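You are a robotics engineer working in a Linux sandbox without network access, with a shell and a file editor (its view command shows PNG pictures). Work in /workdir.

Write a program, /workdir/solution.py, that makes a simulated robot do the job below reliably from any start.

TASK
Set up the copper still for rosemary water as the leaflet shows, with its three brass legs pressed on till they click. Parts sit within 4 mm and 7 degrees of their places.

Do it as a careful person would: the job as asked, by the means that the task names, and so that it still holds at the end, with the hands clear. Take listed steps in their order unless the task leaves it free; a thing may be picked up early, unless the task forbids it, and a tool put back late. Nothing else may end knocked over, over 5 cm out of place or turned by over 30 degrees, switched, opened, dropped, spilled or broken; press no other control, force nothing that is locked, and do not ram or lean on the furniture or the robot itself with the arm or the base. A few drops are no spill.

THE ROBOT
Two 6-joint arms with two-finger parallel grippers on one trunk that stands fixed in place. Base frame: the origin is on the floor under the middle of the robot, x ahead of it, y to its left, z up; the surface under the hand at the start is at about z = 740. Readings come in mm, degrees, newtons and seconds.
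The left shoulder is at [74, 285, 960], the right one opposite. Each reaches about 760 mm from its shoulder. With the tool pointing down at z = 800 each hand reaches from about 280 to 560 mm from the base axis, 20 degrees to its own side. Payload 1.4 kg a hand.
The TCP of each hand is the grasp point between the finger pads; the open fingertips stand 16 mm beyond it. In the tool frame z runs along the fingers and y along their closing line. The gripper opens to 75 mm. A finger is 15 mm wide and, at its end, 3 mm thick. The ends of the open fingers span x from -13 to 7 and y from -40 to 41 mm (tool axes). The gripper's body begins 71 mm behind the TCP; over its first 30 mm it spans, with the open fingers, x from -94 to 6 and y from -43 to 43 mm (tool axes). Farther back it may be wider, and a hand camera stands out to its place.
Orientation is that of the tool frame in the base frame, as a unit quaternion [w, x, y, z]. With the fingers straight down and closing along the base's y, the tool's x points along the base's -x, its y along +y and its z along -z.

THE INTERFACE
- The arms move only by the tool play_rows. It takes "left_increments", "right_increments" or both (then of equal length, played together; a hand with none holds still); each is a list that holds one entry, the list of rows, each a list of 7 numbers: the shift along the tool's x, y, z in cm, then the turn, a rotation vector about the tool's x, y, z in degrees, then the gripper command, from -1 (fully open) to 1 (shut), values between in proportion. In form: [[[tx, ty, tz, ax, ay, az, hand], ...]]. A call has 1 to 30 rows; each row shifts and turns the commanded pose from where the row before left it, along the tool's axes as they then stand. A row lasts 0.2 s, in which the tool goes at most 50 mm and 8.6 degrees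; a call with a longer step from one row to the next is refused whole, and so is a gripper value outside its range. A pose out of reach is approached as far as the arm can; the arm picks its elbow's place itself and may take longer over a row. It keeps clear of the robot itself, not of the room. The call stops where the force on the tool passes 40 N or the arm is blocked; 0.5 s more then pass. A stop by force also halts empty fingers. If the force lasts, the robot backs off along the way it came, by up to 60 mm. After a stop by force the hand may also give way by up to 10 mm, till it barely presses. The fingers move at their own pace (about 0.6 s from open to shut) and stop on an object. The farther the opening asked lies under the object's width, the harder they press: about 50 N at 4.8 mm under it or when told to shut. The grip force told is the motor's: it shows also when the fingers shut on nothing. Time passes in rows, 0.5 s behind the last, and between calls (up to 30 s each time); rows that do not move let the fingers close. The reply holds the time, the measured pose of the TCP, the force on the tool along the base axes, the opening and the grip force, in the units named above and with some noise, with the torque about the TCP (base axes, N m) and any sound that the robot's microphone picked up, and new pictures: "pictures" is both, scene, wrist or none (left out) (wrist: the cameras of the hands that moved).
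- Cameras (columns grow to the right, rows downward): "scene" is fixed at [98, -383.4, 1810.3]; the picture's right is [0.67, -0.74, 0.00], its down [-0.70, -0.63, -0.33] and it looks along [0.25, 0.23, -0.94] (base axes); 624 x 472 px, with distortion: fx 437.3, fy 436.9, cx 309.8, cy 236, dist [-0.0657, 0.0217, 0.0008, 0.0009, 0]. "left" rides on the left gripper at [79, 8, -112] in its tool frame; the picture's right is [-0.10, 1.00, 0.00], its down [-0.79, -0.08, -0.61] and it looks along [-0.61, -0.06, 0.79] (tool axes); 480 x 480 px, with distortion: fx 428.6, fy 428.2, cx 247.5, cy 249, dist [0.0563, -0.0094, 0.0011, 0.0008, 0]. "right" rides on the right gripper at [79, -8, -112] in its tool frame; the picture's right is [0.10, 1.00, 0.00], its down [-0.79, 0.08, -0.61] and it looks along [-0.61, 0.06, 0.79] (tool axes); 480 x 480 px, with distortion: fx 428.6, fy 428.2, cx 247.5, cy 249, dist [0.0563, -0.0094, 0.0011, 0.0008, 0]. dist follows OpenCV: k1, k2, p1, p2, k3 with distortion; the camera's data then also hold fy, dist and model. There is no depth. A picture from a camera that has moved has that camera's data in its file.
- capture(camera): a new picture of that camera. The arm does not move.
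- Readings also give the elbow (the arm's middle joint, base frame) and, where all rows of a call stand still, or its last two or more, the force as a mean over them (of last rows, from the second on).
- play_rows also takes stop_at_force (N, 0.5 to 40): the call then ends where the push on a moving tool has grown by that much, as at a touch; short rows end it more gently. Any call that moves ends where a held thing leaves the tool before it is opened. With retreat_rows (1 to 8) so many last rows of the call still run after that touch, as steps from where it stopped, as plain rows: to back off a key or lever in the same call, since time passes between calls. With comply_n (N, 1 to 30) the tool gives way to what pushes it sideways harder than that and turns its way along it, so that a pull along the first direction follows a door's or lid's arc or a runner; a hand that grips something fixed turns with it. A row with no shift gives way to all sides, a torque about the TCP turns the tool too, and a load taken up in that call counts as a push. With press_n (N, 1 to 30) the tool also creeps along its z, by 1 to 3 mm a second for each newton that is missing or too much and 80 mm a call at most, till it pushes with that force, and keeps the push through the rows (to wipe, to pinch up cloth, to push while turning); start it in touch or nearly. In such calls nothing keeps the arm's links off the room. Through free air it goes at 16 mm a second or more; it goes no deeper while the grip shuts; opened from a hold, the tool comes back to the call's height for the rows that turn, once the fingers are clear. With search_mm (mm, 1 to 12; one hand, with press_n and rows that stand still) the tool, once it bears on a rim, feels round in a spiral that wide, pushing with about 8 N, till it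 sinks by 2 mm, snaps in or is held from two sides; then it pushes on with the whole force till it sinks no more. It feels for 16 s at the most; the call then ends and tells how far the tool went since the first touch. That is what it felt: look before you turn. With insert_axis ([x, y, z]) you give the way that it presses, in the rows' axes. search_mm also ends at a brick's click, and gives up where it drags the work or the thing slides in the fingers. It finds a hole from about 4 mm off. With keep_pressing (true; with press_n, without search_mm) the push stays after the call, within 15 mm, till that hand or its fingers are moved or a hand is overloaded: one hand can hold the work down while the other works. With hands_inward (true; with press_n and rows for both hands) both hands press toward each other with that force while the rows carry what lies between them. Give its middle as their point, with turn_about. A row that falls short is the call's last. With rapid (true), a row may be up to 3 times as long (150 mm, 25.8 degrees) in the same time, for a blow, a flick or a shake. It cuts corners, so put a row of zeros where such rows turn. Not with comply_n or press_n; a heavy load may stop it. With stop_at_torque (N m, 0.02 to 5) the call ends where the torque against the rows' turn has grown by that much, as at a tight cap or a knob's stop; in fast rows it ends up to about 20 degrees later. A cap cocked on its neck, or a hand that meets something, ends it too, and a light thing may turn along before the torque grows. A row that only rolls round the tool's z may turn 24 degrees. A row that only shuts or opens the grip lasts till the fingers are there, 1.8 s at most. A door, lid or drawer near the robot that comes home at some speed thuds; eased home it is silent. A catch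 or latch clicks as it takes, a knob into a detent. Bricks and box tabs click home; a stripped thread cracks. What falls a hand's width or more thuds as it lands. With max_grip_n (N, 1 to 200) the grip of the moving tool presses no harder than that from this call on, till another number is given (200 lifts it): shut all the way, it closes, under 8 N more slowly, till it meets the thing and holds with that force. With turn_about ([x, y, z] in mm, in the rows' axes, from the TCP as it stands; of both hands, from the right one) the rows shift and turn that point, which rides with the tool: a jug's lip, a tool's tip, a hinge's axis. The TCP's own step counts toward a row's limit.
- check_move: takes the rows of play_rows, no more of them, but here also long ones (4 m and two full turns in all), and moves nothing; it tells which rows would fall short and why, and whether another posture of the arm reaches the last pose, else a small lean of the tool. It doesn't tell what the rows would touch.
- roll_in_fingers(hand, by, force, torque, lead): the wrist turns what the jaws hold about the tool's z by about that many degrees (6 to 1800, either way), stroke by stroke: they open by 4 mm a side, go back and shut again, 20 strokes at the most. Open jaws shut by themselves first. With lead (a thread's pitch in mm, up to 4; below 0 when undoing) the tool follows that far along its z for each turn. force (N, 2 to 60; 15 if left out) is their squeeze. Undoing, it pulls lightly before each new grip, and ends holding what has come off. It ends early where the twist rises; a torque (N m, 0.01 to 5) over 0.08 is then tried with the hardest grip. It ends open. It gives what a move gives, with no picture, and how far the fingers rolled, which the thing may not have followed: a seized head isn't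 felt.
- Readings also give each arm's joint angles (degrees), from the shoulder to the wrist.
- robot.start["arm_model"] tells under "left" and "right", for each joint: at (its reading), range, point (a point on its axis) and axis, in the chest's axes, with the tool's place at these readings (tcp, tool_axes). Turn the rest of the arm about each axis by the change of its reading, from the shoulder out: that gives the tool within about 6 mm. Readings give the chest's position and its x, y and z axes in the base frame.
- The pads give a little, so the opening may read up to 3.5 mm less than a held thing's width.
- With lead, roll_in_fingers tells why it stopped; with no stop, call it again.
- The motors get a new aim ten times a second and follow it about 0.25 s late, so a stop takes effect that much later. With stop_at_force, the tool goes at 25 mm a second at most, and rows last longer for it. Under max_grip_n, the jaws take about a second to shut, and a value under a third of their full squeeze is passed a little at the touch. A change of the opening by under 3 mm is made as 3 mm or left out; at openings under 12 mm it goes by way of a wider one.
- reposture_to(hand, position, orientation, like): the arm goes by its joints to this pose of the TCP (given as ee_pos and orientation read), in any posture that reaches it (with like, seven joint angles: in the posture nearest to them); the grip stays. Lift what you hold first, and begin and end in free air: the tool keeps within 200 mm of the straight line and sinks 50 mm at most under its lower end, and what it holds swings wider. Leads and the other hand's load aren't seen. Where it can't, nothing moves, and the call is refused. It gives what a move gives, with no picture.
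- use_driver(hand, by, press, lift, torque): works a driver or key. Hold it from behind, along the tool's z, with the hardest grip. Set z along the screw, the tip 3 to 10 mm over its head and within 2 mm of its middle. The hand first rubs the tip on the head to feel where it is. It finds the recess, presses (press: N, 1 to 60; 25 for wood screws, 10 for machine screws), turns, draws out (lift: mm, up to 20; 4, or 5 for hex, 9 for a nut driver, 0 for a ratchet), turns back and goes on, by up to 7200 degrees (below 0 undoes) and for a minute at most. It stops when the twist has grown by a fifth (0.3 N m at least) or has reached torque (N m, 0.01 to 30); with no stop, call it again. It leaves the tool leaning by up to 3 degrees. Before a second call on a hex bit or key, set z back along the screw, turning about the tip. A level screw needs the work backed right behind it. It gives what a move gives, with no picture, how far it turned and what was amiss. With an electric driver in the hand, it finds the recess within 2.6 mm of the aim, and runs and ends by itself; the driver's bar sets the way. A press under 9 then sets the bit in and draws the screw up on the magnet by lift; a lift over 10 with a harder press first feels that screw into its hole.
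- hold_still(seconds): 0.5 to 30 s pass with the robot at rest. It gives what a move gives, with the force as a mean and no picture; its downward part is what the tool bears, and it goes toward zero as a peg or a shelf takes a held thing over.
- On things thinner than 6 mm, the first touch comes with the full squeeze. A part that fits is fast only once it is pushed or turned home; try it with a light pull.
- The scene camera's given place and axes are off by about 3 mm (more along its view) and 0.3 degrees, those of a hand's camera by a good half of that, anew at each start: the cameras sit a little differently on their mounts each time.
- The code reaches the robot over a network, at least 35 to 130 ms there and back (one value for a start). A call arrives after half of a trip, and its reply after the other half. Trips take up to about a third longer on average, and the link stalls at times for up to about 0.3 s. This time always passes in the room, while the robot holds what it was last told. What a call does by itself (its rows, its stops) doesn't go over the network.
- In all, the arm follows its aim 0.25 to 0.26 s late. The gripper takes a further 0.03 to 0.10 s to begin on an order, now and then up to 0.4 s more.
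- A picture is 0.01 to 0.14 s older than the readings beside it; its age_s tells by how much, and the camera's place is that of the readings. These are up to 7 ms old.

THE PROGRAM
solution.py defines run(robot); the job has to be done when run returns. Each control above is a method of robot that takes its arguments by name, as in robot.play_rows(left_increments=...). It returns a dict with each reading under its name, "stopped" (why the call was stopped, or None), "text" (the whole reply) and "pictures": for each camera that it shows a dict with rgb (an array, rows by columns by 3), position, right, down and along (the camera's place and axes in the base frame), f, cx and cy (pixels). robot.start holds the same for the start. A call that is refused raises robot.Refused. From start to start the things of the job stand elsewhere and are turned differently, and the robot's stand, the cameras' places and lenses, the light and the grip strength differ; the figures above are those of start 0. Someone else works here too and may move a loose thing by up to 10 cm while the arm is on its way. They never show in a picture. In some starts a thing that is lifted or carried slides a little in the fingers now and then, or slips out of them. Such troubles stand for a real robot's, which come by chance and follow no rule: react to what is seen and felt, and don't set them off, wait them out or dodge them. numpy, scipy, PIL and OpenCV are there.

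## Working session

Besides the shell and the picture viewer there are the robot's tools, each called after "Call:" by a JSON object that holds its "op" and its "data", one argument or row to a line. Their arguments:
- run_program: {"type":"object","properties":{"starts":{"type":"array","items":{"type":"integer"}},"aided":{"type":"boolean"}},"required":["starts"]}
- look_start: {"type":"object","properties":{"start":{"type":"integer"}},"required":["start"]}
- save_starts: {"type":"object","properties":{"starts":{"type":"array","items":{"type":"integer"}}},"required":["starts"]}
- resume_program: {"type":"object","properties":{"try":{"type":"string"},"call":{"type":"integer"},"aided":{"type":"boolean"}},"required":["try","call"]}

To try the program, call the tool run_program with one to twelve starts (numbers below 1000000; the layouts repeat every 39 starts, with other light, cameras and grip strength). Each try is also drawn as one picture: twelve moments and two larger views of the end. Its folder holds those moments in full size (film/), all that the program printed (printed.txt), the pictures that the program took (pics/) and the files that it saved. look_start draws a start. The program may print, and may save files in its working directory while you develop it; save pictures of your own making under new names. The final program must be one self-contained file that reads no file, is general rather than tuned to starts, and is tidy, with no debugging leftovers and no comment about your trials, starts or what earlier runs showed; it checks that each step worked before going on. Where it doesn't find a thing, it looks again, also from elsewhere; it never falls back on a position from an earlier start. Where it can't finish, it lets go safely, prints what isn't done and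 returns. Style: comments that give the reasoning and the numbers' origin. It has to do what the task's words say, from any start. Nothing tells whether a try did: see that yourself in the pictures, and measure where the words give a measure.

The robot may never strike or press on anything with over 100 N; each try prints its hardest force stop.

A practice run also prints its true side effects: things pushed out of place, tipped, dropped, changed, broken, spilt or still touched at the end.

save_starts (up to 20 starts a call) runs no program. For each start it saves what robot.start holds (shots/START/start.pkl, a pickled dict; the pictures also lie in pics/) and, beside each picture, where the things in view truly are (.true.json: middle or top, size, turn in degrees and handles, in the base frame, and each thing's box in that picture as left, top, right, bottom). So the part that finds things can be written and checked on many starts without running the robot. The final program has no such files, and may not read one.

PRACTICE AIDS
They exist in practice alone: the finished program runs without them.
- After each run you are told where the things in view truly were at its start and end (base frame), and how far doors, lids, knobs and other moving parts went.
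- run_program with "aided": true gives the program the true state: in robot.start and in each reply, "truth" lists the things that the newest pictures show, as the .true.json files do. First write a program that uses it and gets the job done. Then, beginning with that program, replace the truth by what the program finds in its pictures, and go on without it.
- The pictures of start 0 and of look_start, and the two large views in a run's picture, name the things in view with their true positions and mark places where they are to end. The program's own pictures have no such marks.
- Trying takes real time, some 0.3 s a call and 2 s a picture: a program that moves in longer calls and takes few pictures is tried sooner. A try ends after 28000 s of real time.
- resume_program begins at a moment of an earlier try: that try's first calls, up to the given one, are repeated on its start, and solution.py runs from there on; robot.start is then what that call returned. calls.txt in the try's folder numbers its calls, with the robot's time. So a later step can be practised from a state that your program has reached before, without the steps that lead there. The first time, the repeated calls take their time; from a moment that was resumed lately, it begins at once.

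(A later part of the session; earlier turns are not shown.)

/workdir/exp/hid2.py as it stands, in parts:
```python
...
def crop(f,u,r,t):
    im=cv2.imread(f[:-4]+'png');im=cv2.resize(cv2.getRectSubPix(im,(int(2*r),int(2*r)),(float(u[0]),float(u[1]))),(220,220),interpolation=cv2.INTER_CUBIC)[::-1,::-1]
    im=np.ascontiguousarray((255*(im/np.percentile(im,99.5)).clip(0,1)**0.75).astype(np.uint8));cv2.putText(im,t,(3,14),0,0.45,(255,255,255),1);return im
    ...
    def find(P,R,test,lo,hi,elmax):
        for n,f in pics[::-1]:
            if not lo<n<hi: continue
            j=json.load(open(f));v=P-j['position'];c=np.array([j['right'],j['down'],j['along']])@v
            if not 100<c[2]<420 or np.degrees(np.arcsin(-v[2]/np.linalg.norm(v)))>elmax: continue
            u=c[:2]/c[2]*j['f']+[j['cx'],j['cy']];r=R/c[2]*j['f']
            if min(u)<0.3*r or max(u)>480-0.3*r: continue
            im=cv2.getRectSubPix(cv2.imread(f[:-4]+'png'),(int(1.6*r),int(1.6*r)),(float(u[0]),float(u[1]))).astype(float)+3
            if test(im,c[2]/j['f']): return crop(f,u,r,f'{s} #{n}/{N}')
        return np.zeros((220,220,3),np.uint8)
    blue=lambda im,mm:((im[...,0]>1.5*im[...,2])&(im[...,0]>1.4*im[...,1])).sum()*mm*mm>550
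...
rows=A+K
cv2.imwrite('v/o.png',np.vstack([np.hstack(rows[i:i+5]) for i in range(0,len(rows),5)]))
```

View /workdir/v/o.png

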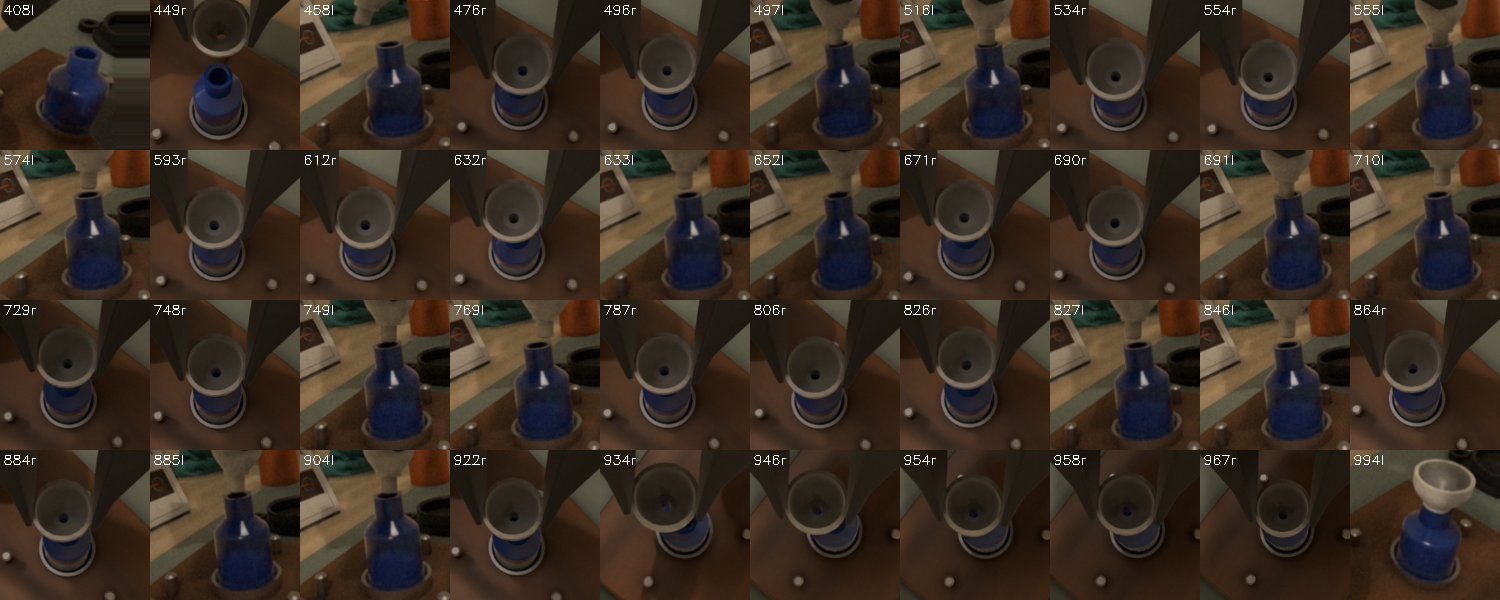

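Call:
{"op": "run_program", "data": {
  "starts": [255,256,257,258,259,260,261,262,263,264],
  "aided": false
}}

```text
start 255: the program ran to its end; ended at 1988 s after 1011 calls; force stops 0; side effects: none; picture: runs/046_start255/film.png
truly, at the start (base frame, mm): still plinth middle [443.0, -40.0, 764.0], turned -90.0 degrees; copper boiler middle [527.0, 175.0, 783.0], turned 163.0 degrees; red seal middle [388.0, 185.0, 753.0], turned -90.0 degrees; copper column middle [416.0, 383.0, 775.0], turned 85.0 degrees; herb basket middle [296.0, 192.0, 780.0], turned -90.0 degrees; red seal middle [408.0, 272.0, 753.0], turned 73.0 degrees; copper dome middle [510.0, 293.0, 779.0], turned 144.0 degrees; blue bottle middle [268.0, -182.0, 775.0], turned 43.0 degrees; cooler cradle middle [521.0, -276.0, 756.0], turned -145.0 degrees; copper cooler middle [496.0, -470.0, 770.0], turned 81.0 degrees; copper coil middle [362.0, -408.0, 795.0], turned -16.0 degrees; arched pipe middle [303.0, -40.0, 785.0], turned -90.0 degrees; brass leg middle [383.0, -230.0, 798.0], turned -90.0 degrees; brass leg middle [383.0, -276.0, 798.0], turned -90.0 degrees; brass leg middle [383.0, -322.0, 798.0], turned -90.0 degrees; still kit board middle [408.0, -40.0, 754.0], turned -90.0 degrees
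truly, at the end (base frame, mm): still plinth middle [443.0, -40.0, 764.0], turned -90.0 degrees; copper boiler middle [443.0, 28.0, 803.0], turned 147.0 degrees; red seal middle [443.0, 28.0, 835.0], turned -104.0 degrees; copper column middle [442.0, 28.0, 860.0], turned 40.0 degrees; red seal middle [442.0, 28.0, 888.0], turned 46.0 degrees; copper dome middle [442.0, 27.0, 913.0], turned 119.0 degrees; blue bottle middle [442.0, -105.0, 795.0], turned 42.0 degrees; drip cone middle [443.0, -105.0, 827.0], turned -95.0 degrees; cooler cradle middle [442.0, -113.0, 869.0], turned -90.0 degrees; copper cooler middle [441.0, -106.0, 895.0], turned 129.0 degrees; copper coil middle [442.0, -105.0, 898.0], turned 31.0 degrees; arched pipe middle [442.0, -39.0, 967.0], turned -90.0 degrees; dial thermometer middle [442.0, -39.0, 1002.0], turned 119.0 degrees; brass leg middle [443.0, -152.0, 819.0], turned -94.0 degrees; brass leg middle [483.0, -83.0, 819.0], turned -59.0 degrees; brass leg middle [403.0, -83.0, 819.0], turned -60.0 degrees
The still is set up.

start 256: the program ran to its end; ended at 2194 s after 1082 calls; force stops 0; side effects: none; picture: runs/046_start256/film.png
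truly, at the start (base frame, mm): still plinth middle [393.0, -90.0, 764.0], turned -90.0 degrees; copper boiler middle [453.0, 132.0, 783.0], turned -90.0 degrees; red seal middle [338.0, 135.0, 753.0], turned -90.0 degrees; copper column middle [490.0, 300.0, 779.0], turned 156.0 degrees; herb basket middle [246.0, 142.0, 780.0], turned -90.0 degrees; red seal middle [256.0, 282.0, 753.0], turned -99.0 degrees; copper dome middle [389.0, 238.0, 779.0], turned -152.0 degrees; blue bottle middle [207.0, -129.0, 775.0], turned 116.0 degrees; drip cone middle [304.0, -444.0, 764.0], turned -131.0 degrees; cooler cradle middle [450.0, -322.0, 756.0], turned -90.0 degrees; copper cooler middle [481.0, -464.0, 778.0], turned 131.0 degrees; copper coil middle [223.0, -516.0, 787.0], turned -97.0 degrees; arched pipe middle [253.0, -90.0, 785.0], turned -90.0 degrees; dial thermometer middle [345.0, -523.0, 755.0], turned 81.0 degrees; brass leg middle [333.0, -280.0, 798.0], turned -90.0 degrees; brass leg middle [333.0, -326.0, 798.0], turned -90.0 degrees
truly, at the end (base frame, mm): still plinth middle [393.0, -90.0, 764.0], turned -90.0 degrees; copper boiler middle [393.0, -23.0, 803.0], turned -108.0 degrees; red seal middle [394.0, -23.0, 835.0], turned -99.0 degrees; copper column middle [393.0, -23.0, 860.0], turned 109.0 degrees; red seal middle [392.0, -23.0, 888.0], turned -84.0 degrees; copper dome middle [393.0, -23.0, 913.0], turned 180.0 degrees; blue bottle middle [394.0, -155.0, 795.0], turned 145.0 degrees; cooler cradle middle [394.0, -163.0, 869.0], turned -90.0 degrees; copper cooler middle [394.0, -155.0, 895.0], turned -177.0 degrees; copper coil middle [394.0, -156.0, 898.0], turned -6.0 degrees; arched pipe middle [393.0, -90.0, 967.0], turned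 -89.0 degrees; dial thermometer middle [393.0, -89.0, 1002.0], turned 151.0 degrees; brass leg middle [433.0, -133.0, 819.0], turned -56.0 degrees; brass leg middle [353.0, -133.0, 819.0], turned -45.0 degrees; still kit board middle [358.0, -90.0, 754.0], turned -90.0 degrees
herb basket: the herb basket is not where it was
The still is set up.

start 257: the program ran to its end; ended at 1949 s after 1025 calls; force stops 0; side effects: none; picture: runs/046_start257/film.png
truly, at the start (base frame, mm): still plinth middle [443.0, 10.0, 764.0], turned -90.0 degrees; copper boiler middle [503.0, 232.0, 783.0], turned -90.0 degrees; red seal middle [388.0, 235.0, 753.0], turned -90.0 degrees; copper column middle [338.0, 439.0, 771.0], turned 8.0 degrees; herb basket middle [296.0, 242.0, 780.0], turned -90.0 degrees; red seal middle [283.0, 323.0, 753.0], turned 116.0 degrees; copper dome middle [421.0, 394.0, 779.0], turned 66.0 degrees; blue bottle middle [250.0, 29.0, 775.0], turned 85.0 degrees; cooler cradle middle [483.0, -231.0, 756.0], turned 53.0 degrees; copper cooler middle [580.0, -408.0, 775.0], turned 39.0 degrees; copper coil middle [462.0, -373.0, 769.0], turned 157.0 degrees; arched pipe middle [303.0, 10.0, 785.0], turned -90.0 degrees; brass leg middle [383.0, -180.0, 798.0], turned -90.0 degrees; brass leg middle [383.0, -226.0, 798.0], turned -90.0 degrees; brass leg middle [383.0, -272.0, 798.0], turned -90.0 degrees; still kit board middle [408.0, 10.0, 754.0], turned -90.0 degrees
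truly, at the end (base frame, mm): still plinth middle [443.0, 10.0, 764.0], turned -90.0 degrees; copper dome middle [442.0, 76.0, 913.0], turned 20.0 degrees; blue bottle middle [443.0, -55.0, 795.0], turned 58.0 degrees; cooler cradle middle [449.0, -52.0, 869.0], turned 30.0 degrees; copper cooler middle [442.0, -55.0, 895.0], turned 85.0 degrees; copper coil middle [442.0, -56.0, 898.0], turned -169.0 degrees; arched pipe middle [442.0, 10.0, 967.0], turned -90.0 degrees; dial thermometer middle [442.0, 11.0, 1002.0], turned -84.0 degrees; brass leg middle [443.0, -102.0, 819.0], turned -76.0 degrees; brass leg middle [483.0, -33.0, 819.0], turned -75.0 degrees; brass leg middle [403.0, -33.0, 819.0], turned -46.0 degrees
coil: the coil is not where it was
The still is set up.

start 258: the program ran to its end; ended at 2126 s after 1083 calls; force stops 0; side effects: none; picture: runs/046_start258/film.png
truly, at the start (base frame, mm): still plinth middle [393.0, -40.0, 764.0], turned -90.0 degrees; copper boiler middle [453.0, 182.0, 783.0], turned -90.0 degrees; red seal middle [338.0, 185.0, 753.0], turned -90.0 degrees; herb basket middle [246.0, 192.0, 780.0], turned -90.0 degrees; red seal middle [209.0, 276.0, 753.0], turned -22.0 degrees; copper dome middle [391.0, 378.0, 775.0], turned 145.0 degrees; blue bottle middle [282.0, -284.0, 775.0], turned -145.0 degrees; drip cone middle [319.0, -389.0, 764.0], turned 60.0 degrees; cooler cradle middle [450.0, -272.0, 756.0], turned -90.0 degrees; copper cooler middle [466.0, -432.0, 778.0], turned -61.0 degrees; copper coil middle [286.0, -462.0, 787.0], turned 165.0 degrees; arched pipe middle [253.0, -40.0, 785.0], turned -90.0 degrees; dial thermometer middle [204.0, -430.0, 763.0], turned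 -47.0 degrees; brass leg middle [333.0, -230.0, 798.0], turned -90.0 degrees; brass leg middle [333.0, -276.0, 798.0], turned -90.0 degrees; brass leg middle [333.0, -322.0, 798.0], turned -90.0 degrees
truly, at the end (base frame, mm): still plinth middle [393.0, -40.0, 764.0], turned -90.0 degrees; copper boiler middle [394.0, 27.0, 803.0], turned -114.0 degrees; red seal middle [393.0, 27.0, 835.0], turned -97.0 degrees; copper column middle [393.0, 27.0, 860.0], turned -31.0 degrees; red seal middle [393.0, 27.0, 888.0], turned 50.0 degrees; copper dome middle [393.0, 27.0, 913.0], turned 76.0 degrees; cooler cradle middle [393.0, -113.0, 869.0], turned -90.0 degrees; copper cooler middle [392.0, -106.0, 895.0], turned -20.0 degrees; copper coil middle [391.0, -106.0, 898.0], turned -118.0 degrees; arched pipe middle [392.0, -40.0, 967.0], turned -91.0 degrees; dial thermometer middle [392.0, -39.0, 1002.0], turned -116.0 degrees; brass leg middle [393.0, -152.0, 819.0], turned -75.0 degrees; brass leg middle [353.0, -83.0, 819.0], turned -55.0 degrees
column: the column is not where it was
The still is set up.

start 259: the program ran to its end; ended at 2378 s after 1226 calls; force stops 0; side effects: none; picture: runs/046_start259/film.png
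truly, at the start (base frame, mm): still plinth middle [443.0, 60.0, 764.0], turned -90.0 degrees; copper boiler middle [503.0, 282.0, 783.0], turned -90.0 degrees; red seal middle [388.0, 285.0, 753.0], turned -90.0 degrees; copper column middle [466.0, 429.0, 779.0], turned -108.0 degrees; herb basket middle [276.0, 307.0, 780.0], turned -6.0 degrees; red seal middle [278.0, 417.0, 753.0], turned 55.0 degrees; copper dome middle [367.0, 492.0, 771.0], turned 85.0 degrees; blue bottle middle [211.0, 79.0, 757.0], turned 94.0 degrees; drip cone middle [307.0, -255.0, 764.0], turned 70.0 degrees; cooler cradle middle [469.0, -177.0, 756.0], turned 59.0 degrees; copper cooler middle [535.0, -315.0, 778.0], turned -179.0 degrees; copper coil middle [504.0, -465.0, 761.0], turned 141.0 degrees; arched pipe middle [303.0, 60.0, 785.0], turned -90.0 degrees; dial thermometer middle [315.0, -331.0, 763.0], turned -5.0 degrees; brass leg middle [383.0, -130.0, 798.0], turned -90.0 degrees; brass leg middle [383.0, -176.0, 798.0], turned -90.0 degrees
truly, at the end (base frame, mm): still plinth middle [443.0, 60.0, 764.0], turned -90.0 degrees; copper boiler middle [443.0, 128.0, 803.0], turned -114.0 degrees; red seal middle [443.0, 128.0, 835.0], turned -96.0 degrees; copper column middle [442.0, 128.0, 860.0], turned -152.0 degrees; red seal middle [443.0, 127.0, 888.0], turned -30.0 degrees; copper dome middle [442.0, 127.0, 913.0], turned 17.0 degrees; blue bottle middle [443.0, -5.0, 795.0], turned 140.0 degrees; cooler cradle middle [449.0, -2.0, 869.0], turned 30.0 degrees; copper cooler middle [443.0, -6.0, 895.0], turned -130.0 degrees; copper coil middle [443.0, -6.0, 898.0], turned -28.0 degrees; arched pipe middle [443.0, 61.0, 967.0], turned -90.0 degrees; dial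 thermometer middle [444.0, 61.0, 1002.0], turned 101.0 degrees; brass leg middle [443.0, -52.0, 819.0], turned -91.0 degrees; brass leg middle [403.0, 17.0, 819.0], turned -59.0 degrees
bottle: the right arm stopped: stopped in row 20 (right hand): the held thing left the tool; the commanded pose is now the measured one
herb basket: the left arm stopped: stopped in row 9 (left hand): the held thing left the tool; the commanded pose is now the measured one
The still is set up.

start 260: the program ran to its end; ended at 2182 s after 1104 calls; force stops 0; side effects: none; picture: runs/046_start260/film.png
truly, at the start (base frame, mm): still plinth middle [443.0, -40.0, 764.0], turned -90.0 degrees; copper boiler middle [503.0, 182.0, 783.0], turned -90.0 degrees; red seal middle [388.0, 185.0, 753.0], turned -90.0 degrees; copper column middle [428.0, 393.0, 771.0], turned -48.0 degrees; herb basket middle [268.0, 209.0, 780.0], turned -153.0 degrees; red seal middle [440.0, 295.0, 753.0], turned -20.0 degrees; copper dome middle [324.0, 387.0, 771.0], turned -171.0 degrees; blue bottle middle [326.0, -245.0, 775.0], turned -89.0 degrees; drip cone middle [271.0, -367.0, 764.0], turned 145.0 degrees; cooler cradle middle [476.0, -259.0, 756.0], turned 82.0 degrees; copper cooler middle [537.0, -378.0, 778.0], turned 44.0 degrees; copper coil middle [442.0, -380.0, 795.0], turned -117.0 degrees; arched pipe middle [303.0, -40.0, 785.0], turned -90.0 degrees; dial thermometer middle [350.0, -376.0, 763.0], turned -130.0 degrees; brass leg middle [383.0, -230.0, 798.0], turned -90.0 degrees; brass leg middle [383.0, -276.0, 798.0], turned -90.0 degrees
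truly, at the end (base frame, mm): still plinth middle [443.0, -40.0, 764.0], turned -90.0 degrees; copper boiler middle [443.0, 28.0, 803.0], turned -104.0 degrees; red seal middle [443.0, 28.0, 835.0], turned -102.0 degrees; copper column middle [443.0, 28.0, 860.0], turned -95.0 degrees; red seal middle [442.0, 28.0, 888.0], turned -43.0 degrees; copper dome middle [443.0, 27.0, 913.0], turned 134.0 degrees; blue bottle middle [443.0, -105.0, 795.0], turned -78.0 degrees; cooler cradle middle [437.0, -102.0, 869.0], turned 150.0 degrees; copper cooler middle [443.0, -105.0, 895.0], turned 89.0 degrees; copper coil middle [444.0, -105.0, 898.0], turned -71.0 degrees; arched pipe middle [443.0, -39.0, 967.0], turned -90.0 degrees; dial thermometer middle [443.0, -38.0, 1002.0], turned -68.0 degrees; brass leg middle [443.0, -152.0, 819.0], turned -92.0 degrees; brass leg middle [403.0, -83.0, 819.0], turned -60.0 degrees
herb basket: the herb basket is not where it was
upper seal: the seal is not where it was
The still is set up.

start 261: the program ran to its end; ended at 2087 s after 1065 calls; force stops 0; side effects: none; picture: runs/046_start261/film.png
truly, at the start (base frame, mm): still plinth middle [443.0, 10.0, 764.0], turned -90.0 degrees; copper boiler middle [503.0, 232.0, 783.0], turned -90.0 degrees; red seal middle [370.0, 257.0, 753.0], turned -147.0 degrees; copper column middle [405.0, 491.0, 765.0], turned -5.0 degrees; herb basket middle [296.0, 242.0, 780.0], turned -90.0 degrees; red seal middle [301.0, 394.0, 753.0], turned -142.0 degrees; copper dome middle [562.0, 416.0, 775.0], turned -167.0 degrees; blue bottle middle [269.0, -101.0, 775.0], turned 95.0 degrees; drip cone middle [324.0, -419.0, 756.0], turned -106.0 degrees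; cooler cradle middle [520.0, -237.0, 756.0], turned 109.0 degrees; copper cooler middle [479.0, -374.0, 778.0], turned 151.0 degrees; copper coil middle [262.0, -397.0, 787.0], turned 66.0 degrees; arched pipe middle [303.0, 10.0, 785.0], turned -90.0 degrees; dial thermometer middle [377.0, -321.0, 763.0], turned -122.0 degrees; brass leg middle [383.0, -180.0, 798.0], turned -90.0 degrees; brass leg middle [383.0, -226.0, 798.0], turned -90.0 degrees
truly, at the end (base frame, mm): still plinth middle [443.0, 10.0, 764.0], turned -90.0 degrees; copper boiler middle [444.0, 77.0, 803.0], turned -114.0 degrees; red seal middle [443.0, 77.0, 835.0], turned -177.0 degrees; copper column middle [444.0, 77.0, 860.0], turned -29.0 degrees; red seal middle [444.0, 77.0, 888.0], turned 137.0 degrees; copper dome middle [444.0, 76.0, 913.0], turned 148.0 degrees; blue bottle middle [443.0, -56.0, 795.0], turned 81.0 degrees; drip cone middle [443.0, -56.0, 827.0], turned -56.0 degrees; cooler cradle middle [436.0, -52.0, 869.0], turned 150.0 degrees; copper cooler middle [442.0, -56.0, 895.0], turned -174.0 degrees; copper coil middle [442.0, -56.0, 898.0], turned 97.0 degrees; arched pipe middle [443.0, 10.0, 967.0], turned -91.0 degrees; dial thermometer middle [442.0, 10.0, 1002.0], turned -132.0 degrees; brass leg middle [443.0, -102.0, 819.0], turned -74.0 degrees; brass leg middle [483.0, -33.0, 819.0], turned -74.0 degrees; brass leg middle [403.0, -33.0, 819.0], turned -49.0 degrees
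thermometer: the thermometer cannot be seated as it is held
The still is set up.

start 262: the program ran to its end; ended at 1906 s after 996 calls; force stops 0; side effects: none; picture: runs/046_start262/film.png
truly, at the start (base frame, mm): still plinth middle [493.0, -140.0, 764.0], turned -90.0 degrees; copper boiler middle [553.0, 82.0, 783.0], turned -90.0 degrees; red seal middle [420.0, 87.0, 753.0], turned 92.0 degrees; copper column middle [571.0, 287.0, 771.0], turned -130.0 degrees; herb basket middle [341.0, 118.0, 780.0], turned 94.0 degrees; red seal middle [305.0, 193.0, 753.0], turned -75.0 degrees; copper dome middle [470.0, 259.0, 779.0], turned -7.0 degrees; blue bottle middle [317.0, -256.0, 775.0], turned -179.0 degrees; drip cone middle [325.0, -468.0, 764.0], turned -141.0 degrees; cooler cradle middle [520.0, -376.0, 756.0], turned -24.0 degrees; copper cooler middle [558.0, -490.0, 778.0], turned -90.0 degrees; copper coil middle [611.0, -561.0, 787.0], turned 101.0 degrees; arched pipe middle [353.0, -140.0, 785.0], turned -90.0 degrees; dial thermometer middle [443.0, -529.0, 763.0], turned 35.0 degrees; brass leg middle [433.0, -330.0, 798.0], turned -90.0 degrees; brass leg middle [433.0, -376.0, 798.0], turned -90.0 degrees
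truly, at the end (base frame, mm): still plinth middle [493.0, -140.0, 764.0], turned -90.0 degrees; copper boiler middle [494.0, -72.0, 803.0], turned -122.0 degrees; red seal middle [494.0, -72.0, 835.0], turned 83.0 degrees; copper column middle [494.0, -72.0, 860.0], turned -169.0 degrees; red seal middle [494.0, -73.0, 888.0], turned -109.0 degrees; copper dome middle [494.0, -73.0, 913.0], turned -41.0 degrees; blue bottle middle [494.0, -206.0, 795.0], turned -177.0 degrees; drip cone middle [494.0, -206.0, 827.0], turned -92.0 degrees; cooler cradle middle [499.0, -202.0, 869.0], turned 30.0 degrees; copper cooler middle [492.0, -206.0, 895.0], turned -55.0 degrees; copper coil middle [493.0, -205.0, 898.0], turned 147.0 degrees; arched pipe middle [494.0, -139.0, 967.0], turned -91.0 degrees; dial thermometer middle [494.0, -139.0, 1002.0], turned 97.0 degrees; brass leg middle [493.0, -252.0, 819.0], turned -78.0 degrees; brass leg middle [453.0, -183.0, 819.0], turned -60.0 degrees; still kit board middle [458.0, -140.0, 754.0], turned -90.0 degrees
The still is set up.

start 263: the program ran to its end; ended at 2050 s after 1034 calls; force stops 0; side effects: none; picture: runs/046_start263/film.png
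truly, at the start (base frame, mm): still plinth middle [393.0, -90.0, 764.0], turned -90.0 degrees; copper boiler middle [453.0, 132.0, 783.0], turned -90.0 degrees; red seal middle [331.0, 151.0, 753.0], turned -30.0 degrees; copper column middle [497.0, 230.0, 779.0], turned 110.0 degrees; herb basket middle [246.0, 142.0, 780.0], turned -90.0 degrees; red seal middle [487.0, 342.0, 745.0], turned 4.0 degrees; copper dome middle [281.0, 330.0, 775.0], turned 39.0 degrees; drip cone middle [225.0, -373.0, 764.0], turned -124.0 degrees; cooler cradle middle [450.0, -322.0, 756.0], turned -90.0 degrees; copper cooler middle [469.0, -485.0, 778.0], turned -89.0 degrees; copper coil middle [320.0, -472.0, 795.0], turned -74.0 degrees; arched pipe middle [253.0, -90.0, 785.0], turned -90.0 degrees; dial thermometer middle [189.0, -462.0, 755.0], turned 107.0 degrees; brass leg middle [333.0, -280.0, 798.0], turned -90.0 degrees; brass leg middle [333.0, -326.0, 798.0], turned -90.0 degrees; brass leg middle [333.0, -372.0, 798.0], turned -90.0 degrees
truly, at the end (base frame, mm): still plinth middle [393.0, -90.0, 764.0], turned -90.0 degrees; copper boiler middle [393.0, -22.0, 803.0], turned -122.0 degrees; red seal middle [392.0, -22.0, 835.0], turned -53.0 degrees; copper column middle [393.0, -22.0, 860.0], turned 70.0 degrees; red seal middle [392.0, -23.0, 888.0], turned -58.0 degrees; copper dome middle [392.0, -23.0, 913.0], turned -43.0 degrees; cooler cradle middle [393.0, -163.0, 869.0], turned -90.0 degrees; copper cooler middle [393.0, -155.0, 895.0], turned -46.0 degrees; copper coil middle [394.0, -155.0, 898.0], turned -22.0 degrees; arched pipe middle [393.0, -89.0, 967.0], turned -89.0 degrees; dial thermometer middle [393.0, -88.0, 1002.0], turned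 47.0 degrees; brass leg middle [393.0, -202.0, 819.0], turned -82.0 degrees; brass leg middle [353.0, -133.0, 819.0], turned -47.0 degrees; still kit board middle [358.0, -90.0, 754.0], turned -90.0 degrees
herb basket: the herb basket is not where it was
thermometer: the right arm does not reach
The still is set up.

start 264: the program ran to its end; ended at 2057 s after 1060 calls; force stops 0; side effects: none; picture: runs/046_start264/film.png
truly, at the start (base frame, mm): still plinth middle [551.0, -28.0, 764.0], turned 87.0 degrees; copper boiler middle [553.0, 182.0, 783.0], turned -90.0 degrees; red seal middle [449.0, 204.0, 753.0], turned -116.0 degrees; copper column middle [694.0, 303.0, 765.0], turned 90.0 degrees; herb basket middle [346.0, 192.0, 780.0], turned -90.0 degrees; red seal middle [336.0, 350.0, 753.0], turned 24.0 degrees; copper dome middle [478.0, 321.0, 779.0], turned 41.0 degrees; blue bottle middle [329.0, -147.0, 775.0], turned -95.0 degrees; drip cone middle [393.0, -368.0, 764.0], turned -69.0 degrees; cooler cradle middle [559.0, -283.0, 756.0], turned 89.0 degrees; copper cooler middle [458.0, -463.0, 774.0], turned -8.0 degrees; copper coil middle [300.0, -369.0, 795.0], turned -92.0 degrees; arched pipe middle [353.0, -40.0, 785.0], turned -90.0 degrees; dial thermometer middle [578.0, -470.0, 755.0], turned 50.0 degrees; brass leg middle [433.0, -230.0, 798.0], turned -90.0 degrees; brass leg middle [433.0, -276.0, 798.0], turned -90.0 degrees
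truly, at the end (base frame, mm): still plinth middle [551.0, -28.0, 764.0], turned 87.0 degrees; red seal middle [546.0, -97.0, 888.0], turned 35.0 degrees; copper dome middle [546.0, -97.0, 913.0], turned 5.0 degrees; cooler cradle middle [555.0, 45.0, 869.0], turned 87.0 degrees; copper cooler middle [555.0, 37.0, 895.0], turned 32.0 degrees; copper coil middle [556.0, 36.0, 898.0], turned -52.0 degrees; arched pipe middle [551.0, -31.0, 967.0], turned -94.0 degrees; dial thermometer middle [551.0, -30.0, 1002.0], turned 95.0 degrees; brass leg middle [557.0, 84.0, 819.0], turned -61.0 degrees; brass leg middle [593.0, 13.0, 819.0], turned -60.0 degrees
The still is set up.
```

```bash
cd /workdir && sed -i 's/(220,220)/(128,128)/; s/(220,220,3)/(128,128,3)/; s/rows\[i:i+5\]/rows[i:i+10]/; s/len(rows),5)/len(rows),10)/; s/1.02\*im/0.97*im/; s/1.45\*im/1.3*im/; s/0,0.45,/0,0.38,/' exp/hid2.py && python exp/hid2.py 045 245:393,10,-90 246:393,-90,-90 247:493,-40,-90 248:493,-90,-90 249:493,-40,-90 250:496,-88,-90 251:393,60,-90 252:443,-90,-90 253:443,-40,-90 254:443,-40,-90 && cp v/o.png v/a.png && python exp/hid2.py 046 255:443,-40,-90 256:393,-90,-90 257:443,10,-90 258:393,-40,-90 259:443,60,-90 260:443,-40,-90 261:443,10,-90 262:493,-140,-90 263:393,-90,-90 264:551,-28,87 && python - <<'EOF'
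import cv2,glob,numpy as np
e=[cv2.resize(cv2.imread(sorted(glob.glob(f'runs/046_start{s}/film/*.png'))[-1]),(640,480)) for s in (257,264)]
cv2.imwrite('v/o.png',np.vstack([cv2.imread('v/a.png'),cv2.imread('v/o.png'),np.hstack(e)]));print('ok')
EOF
```

```text
ok
```

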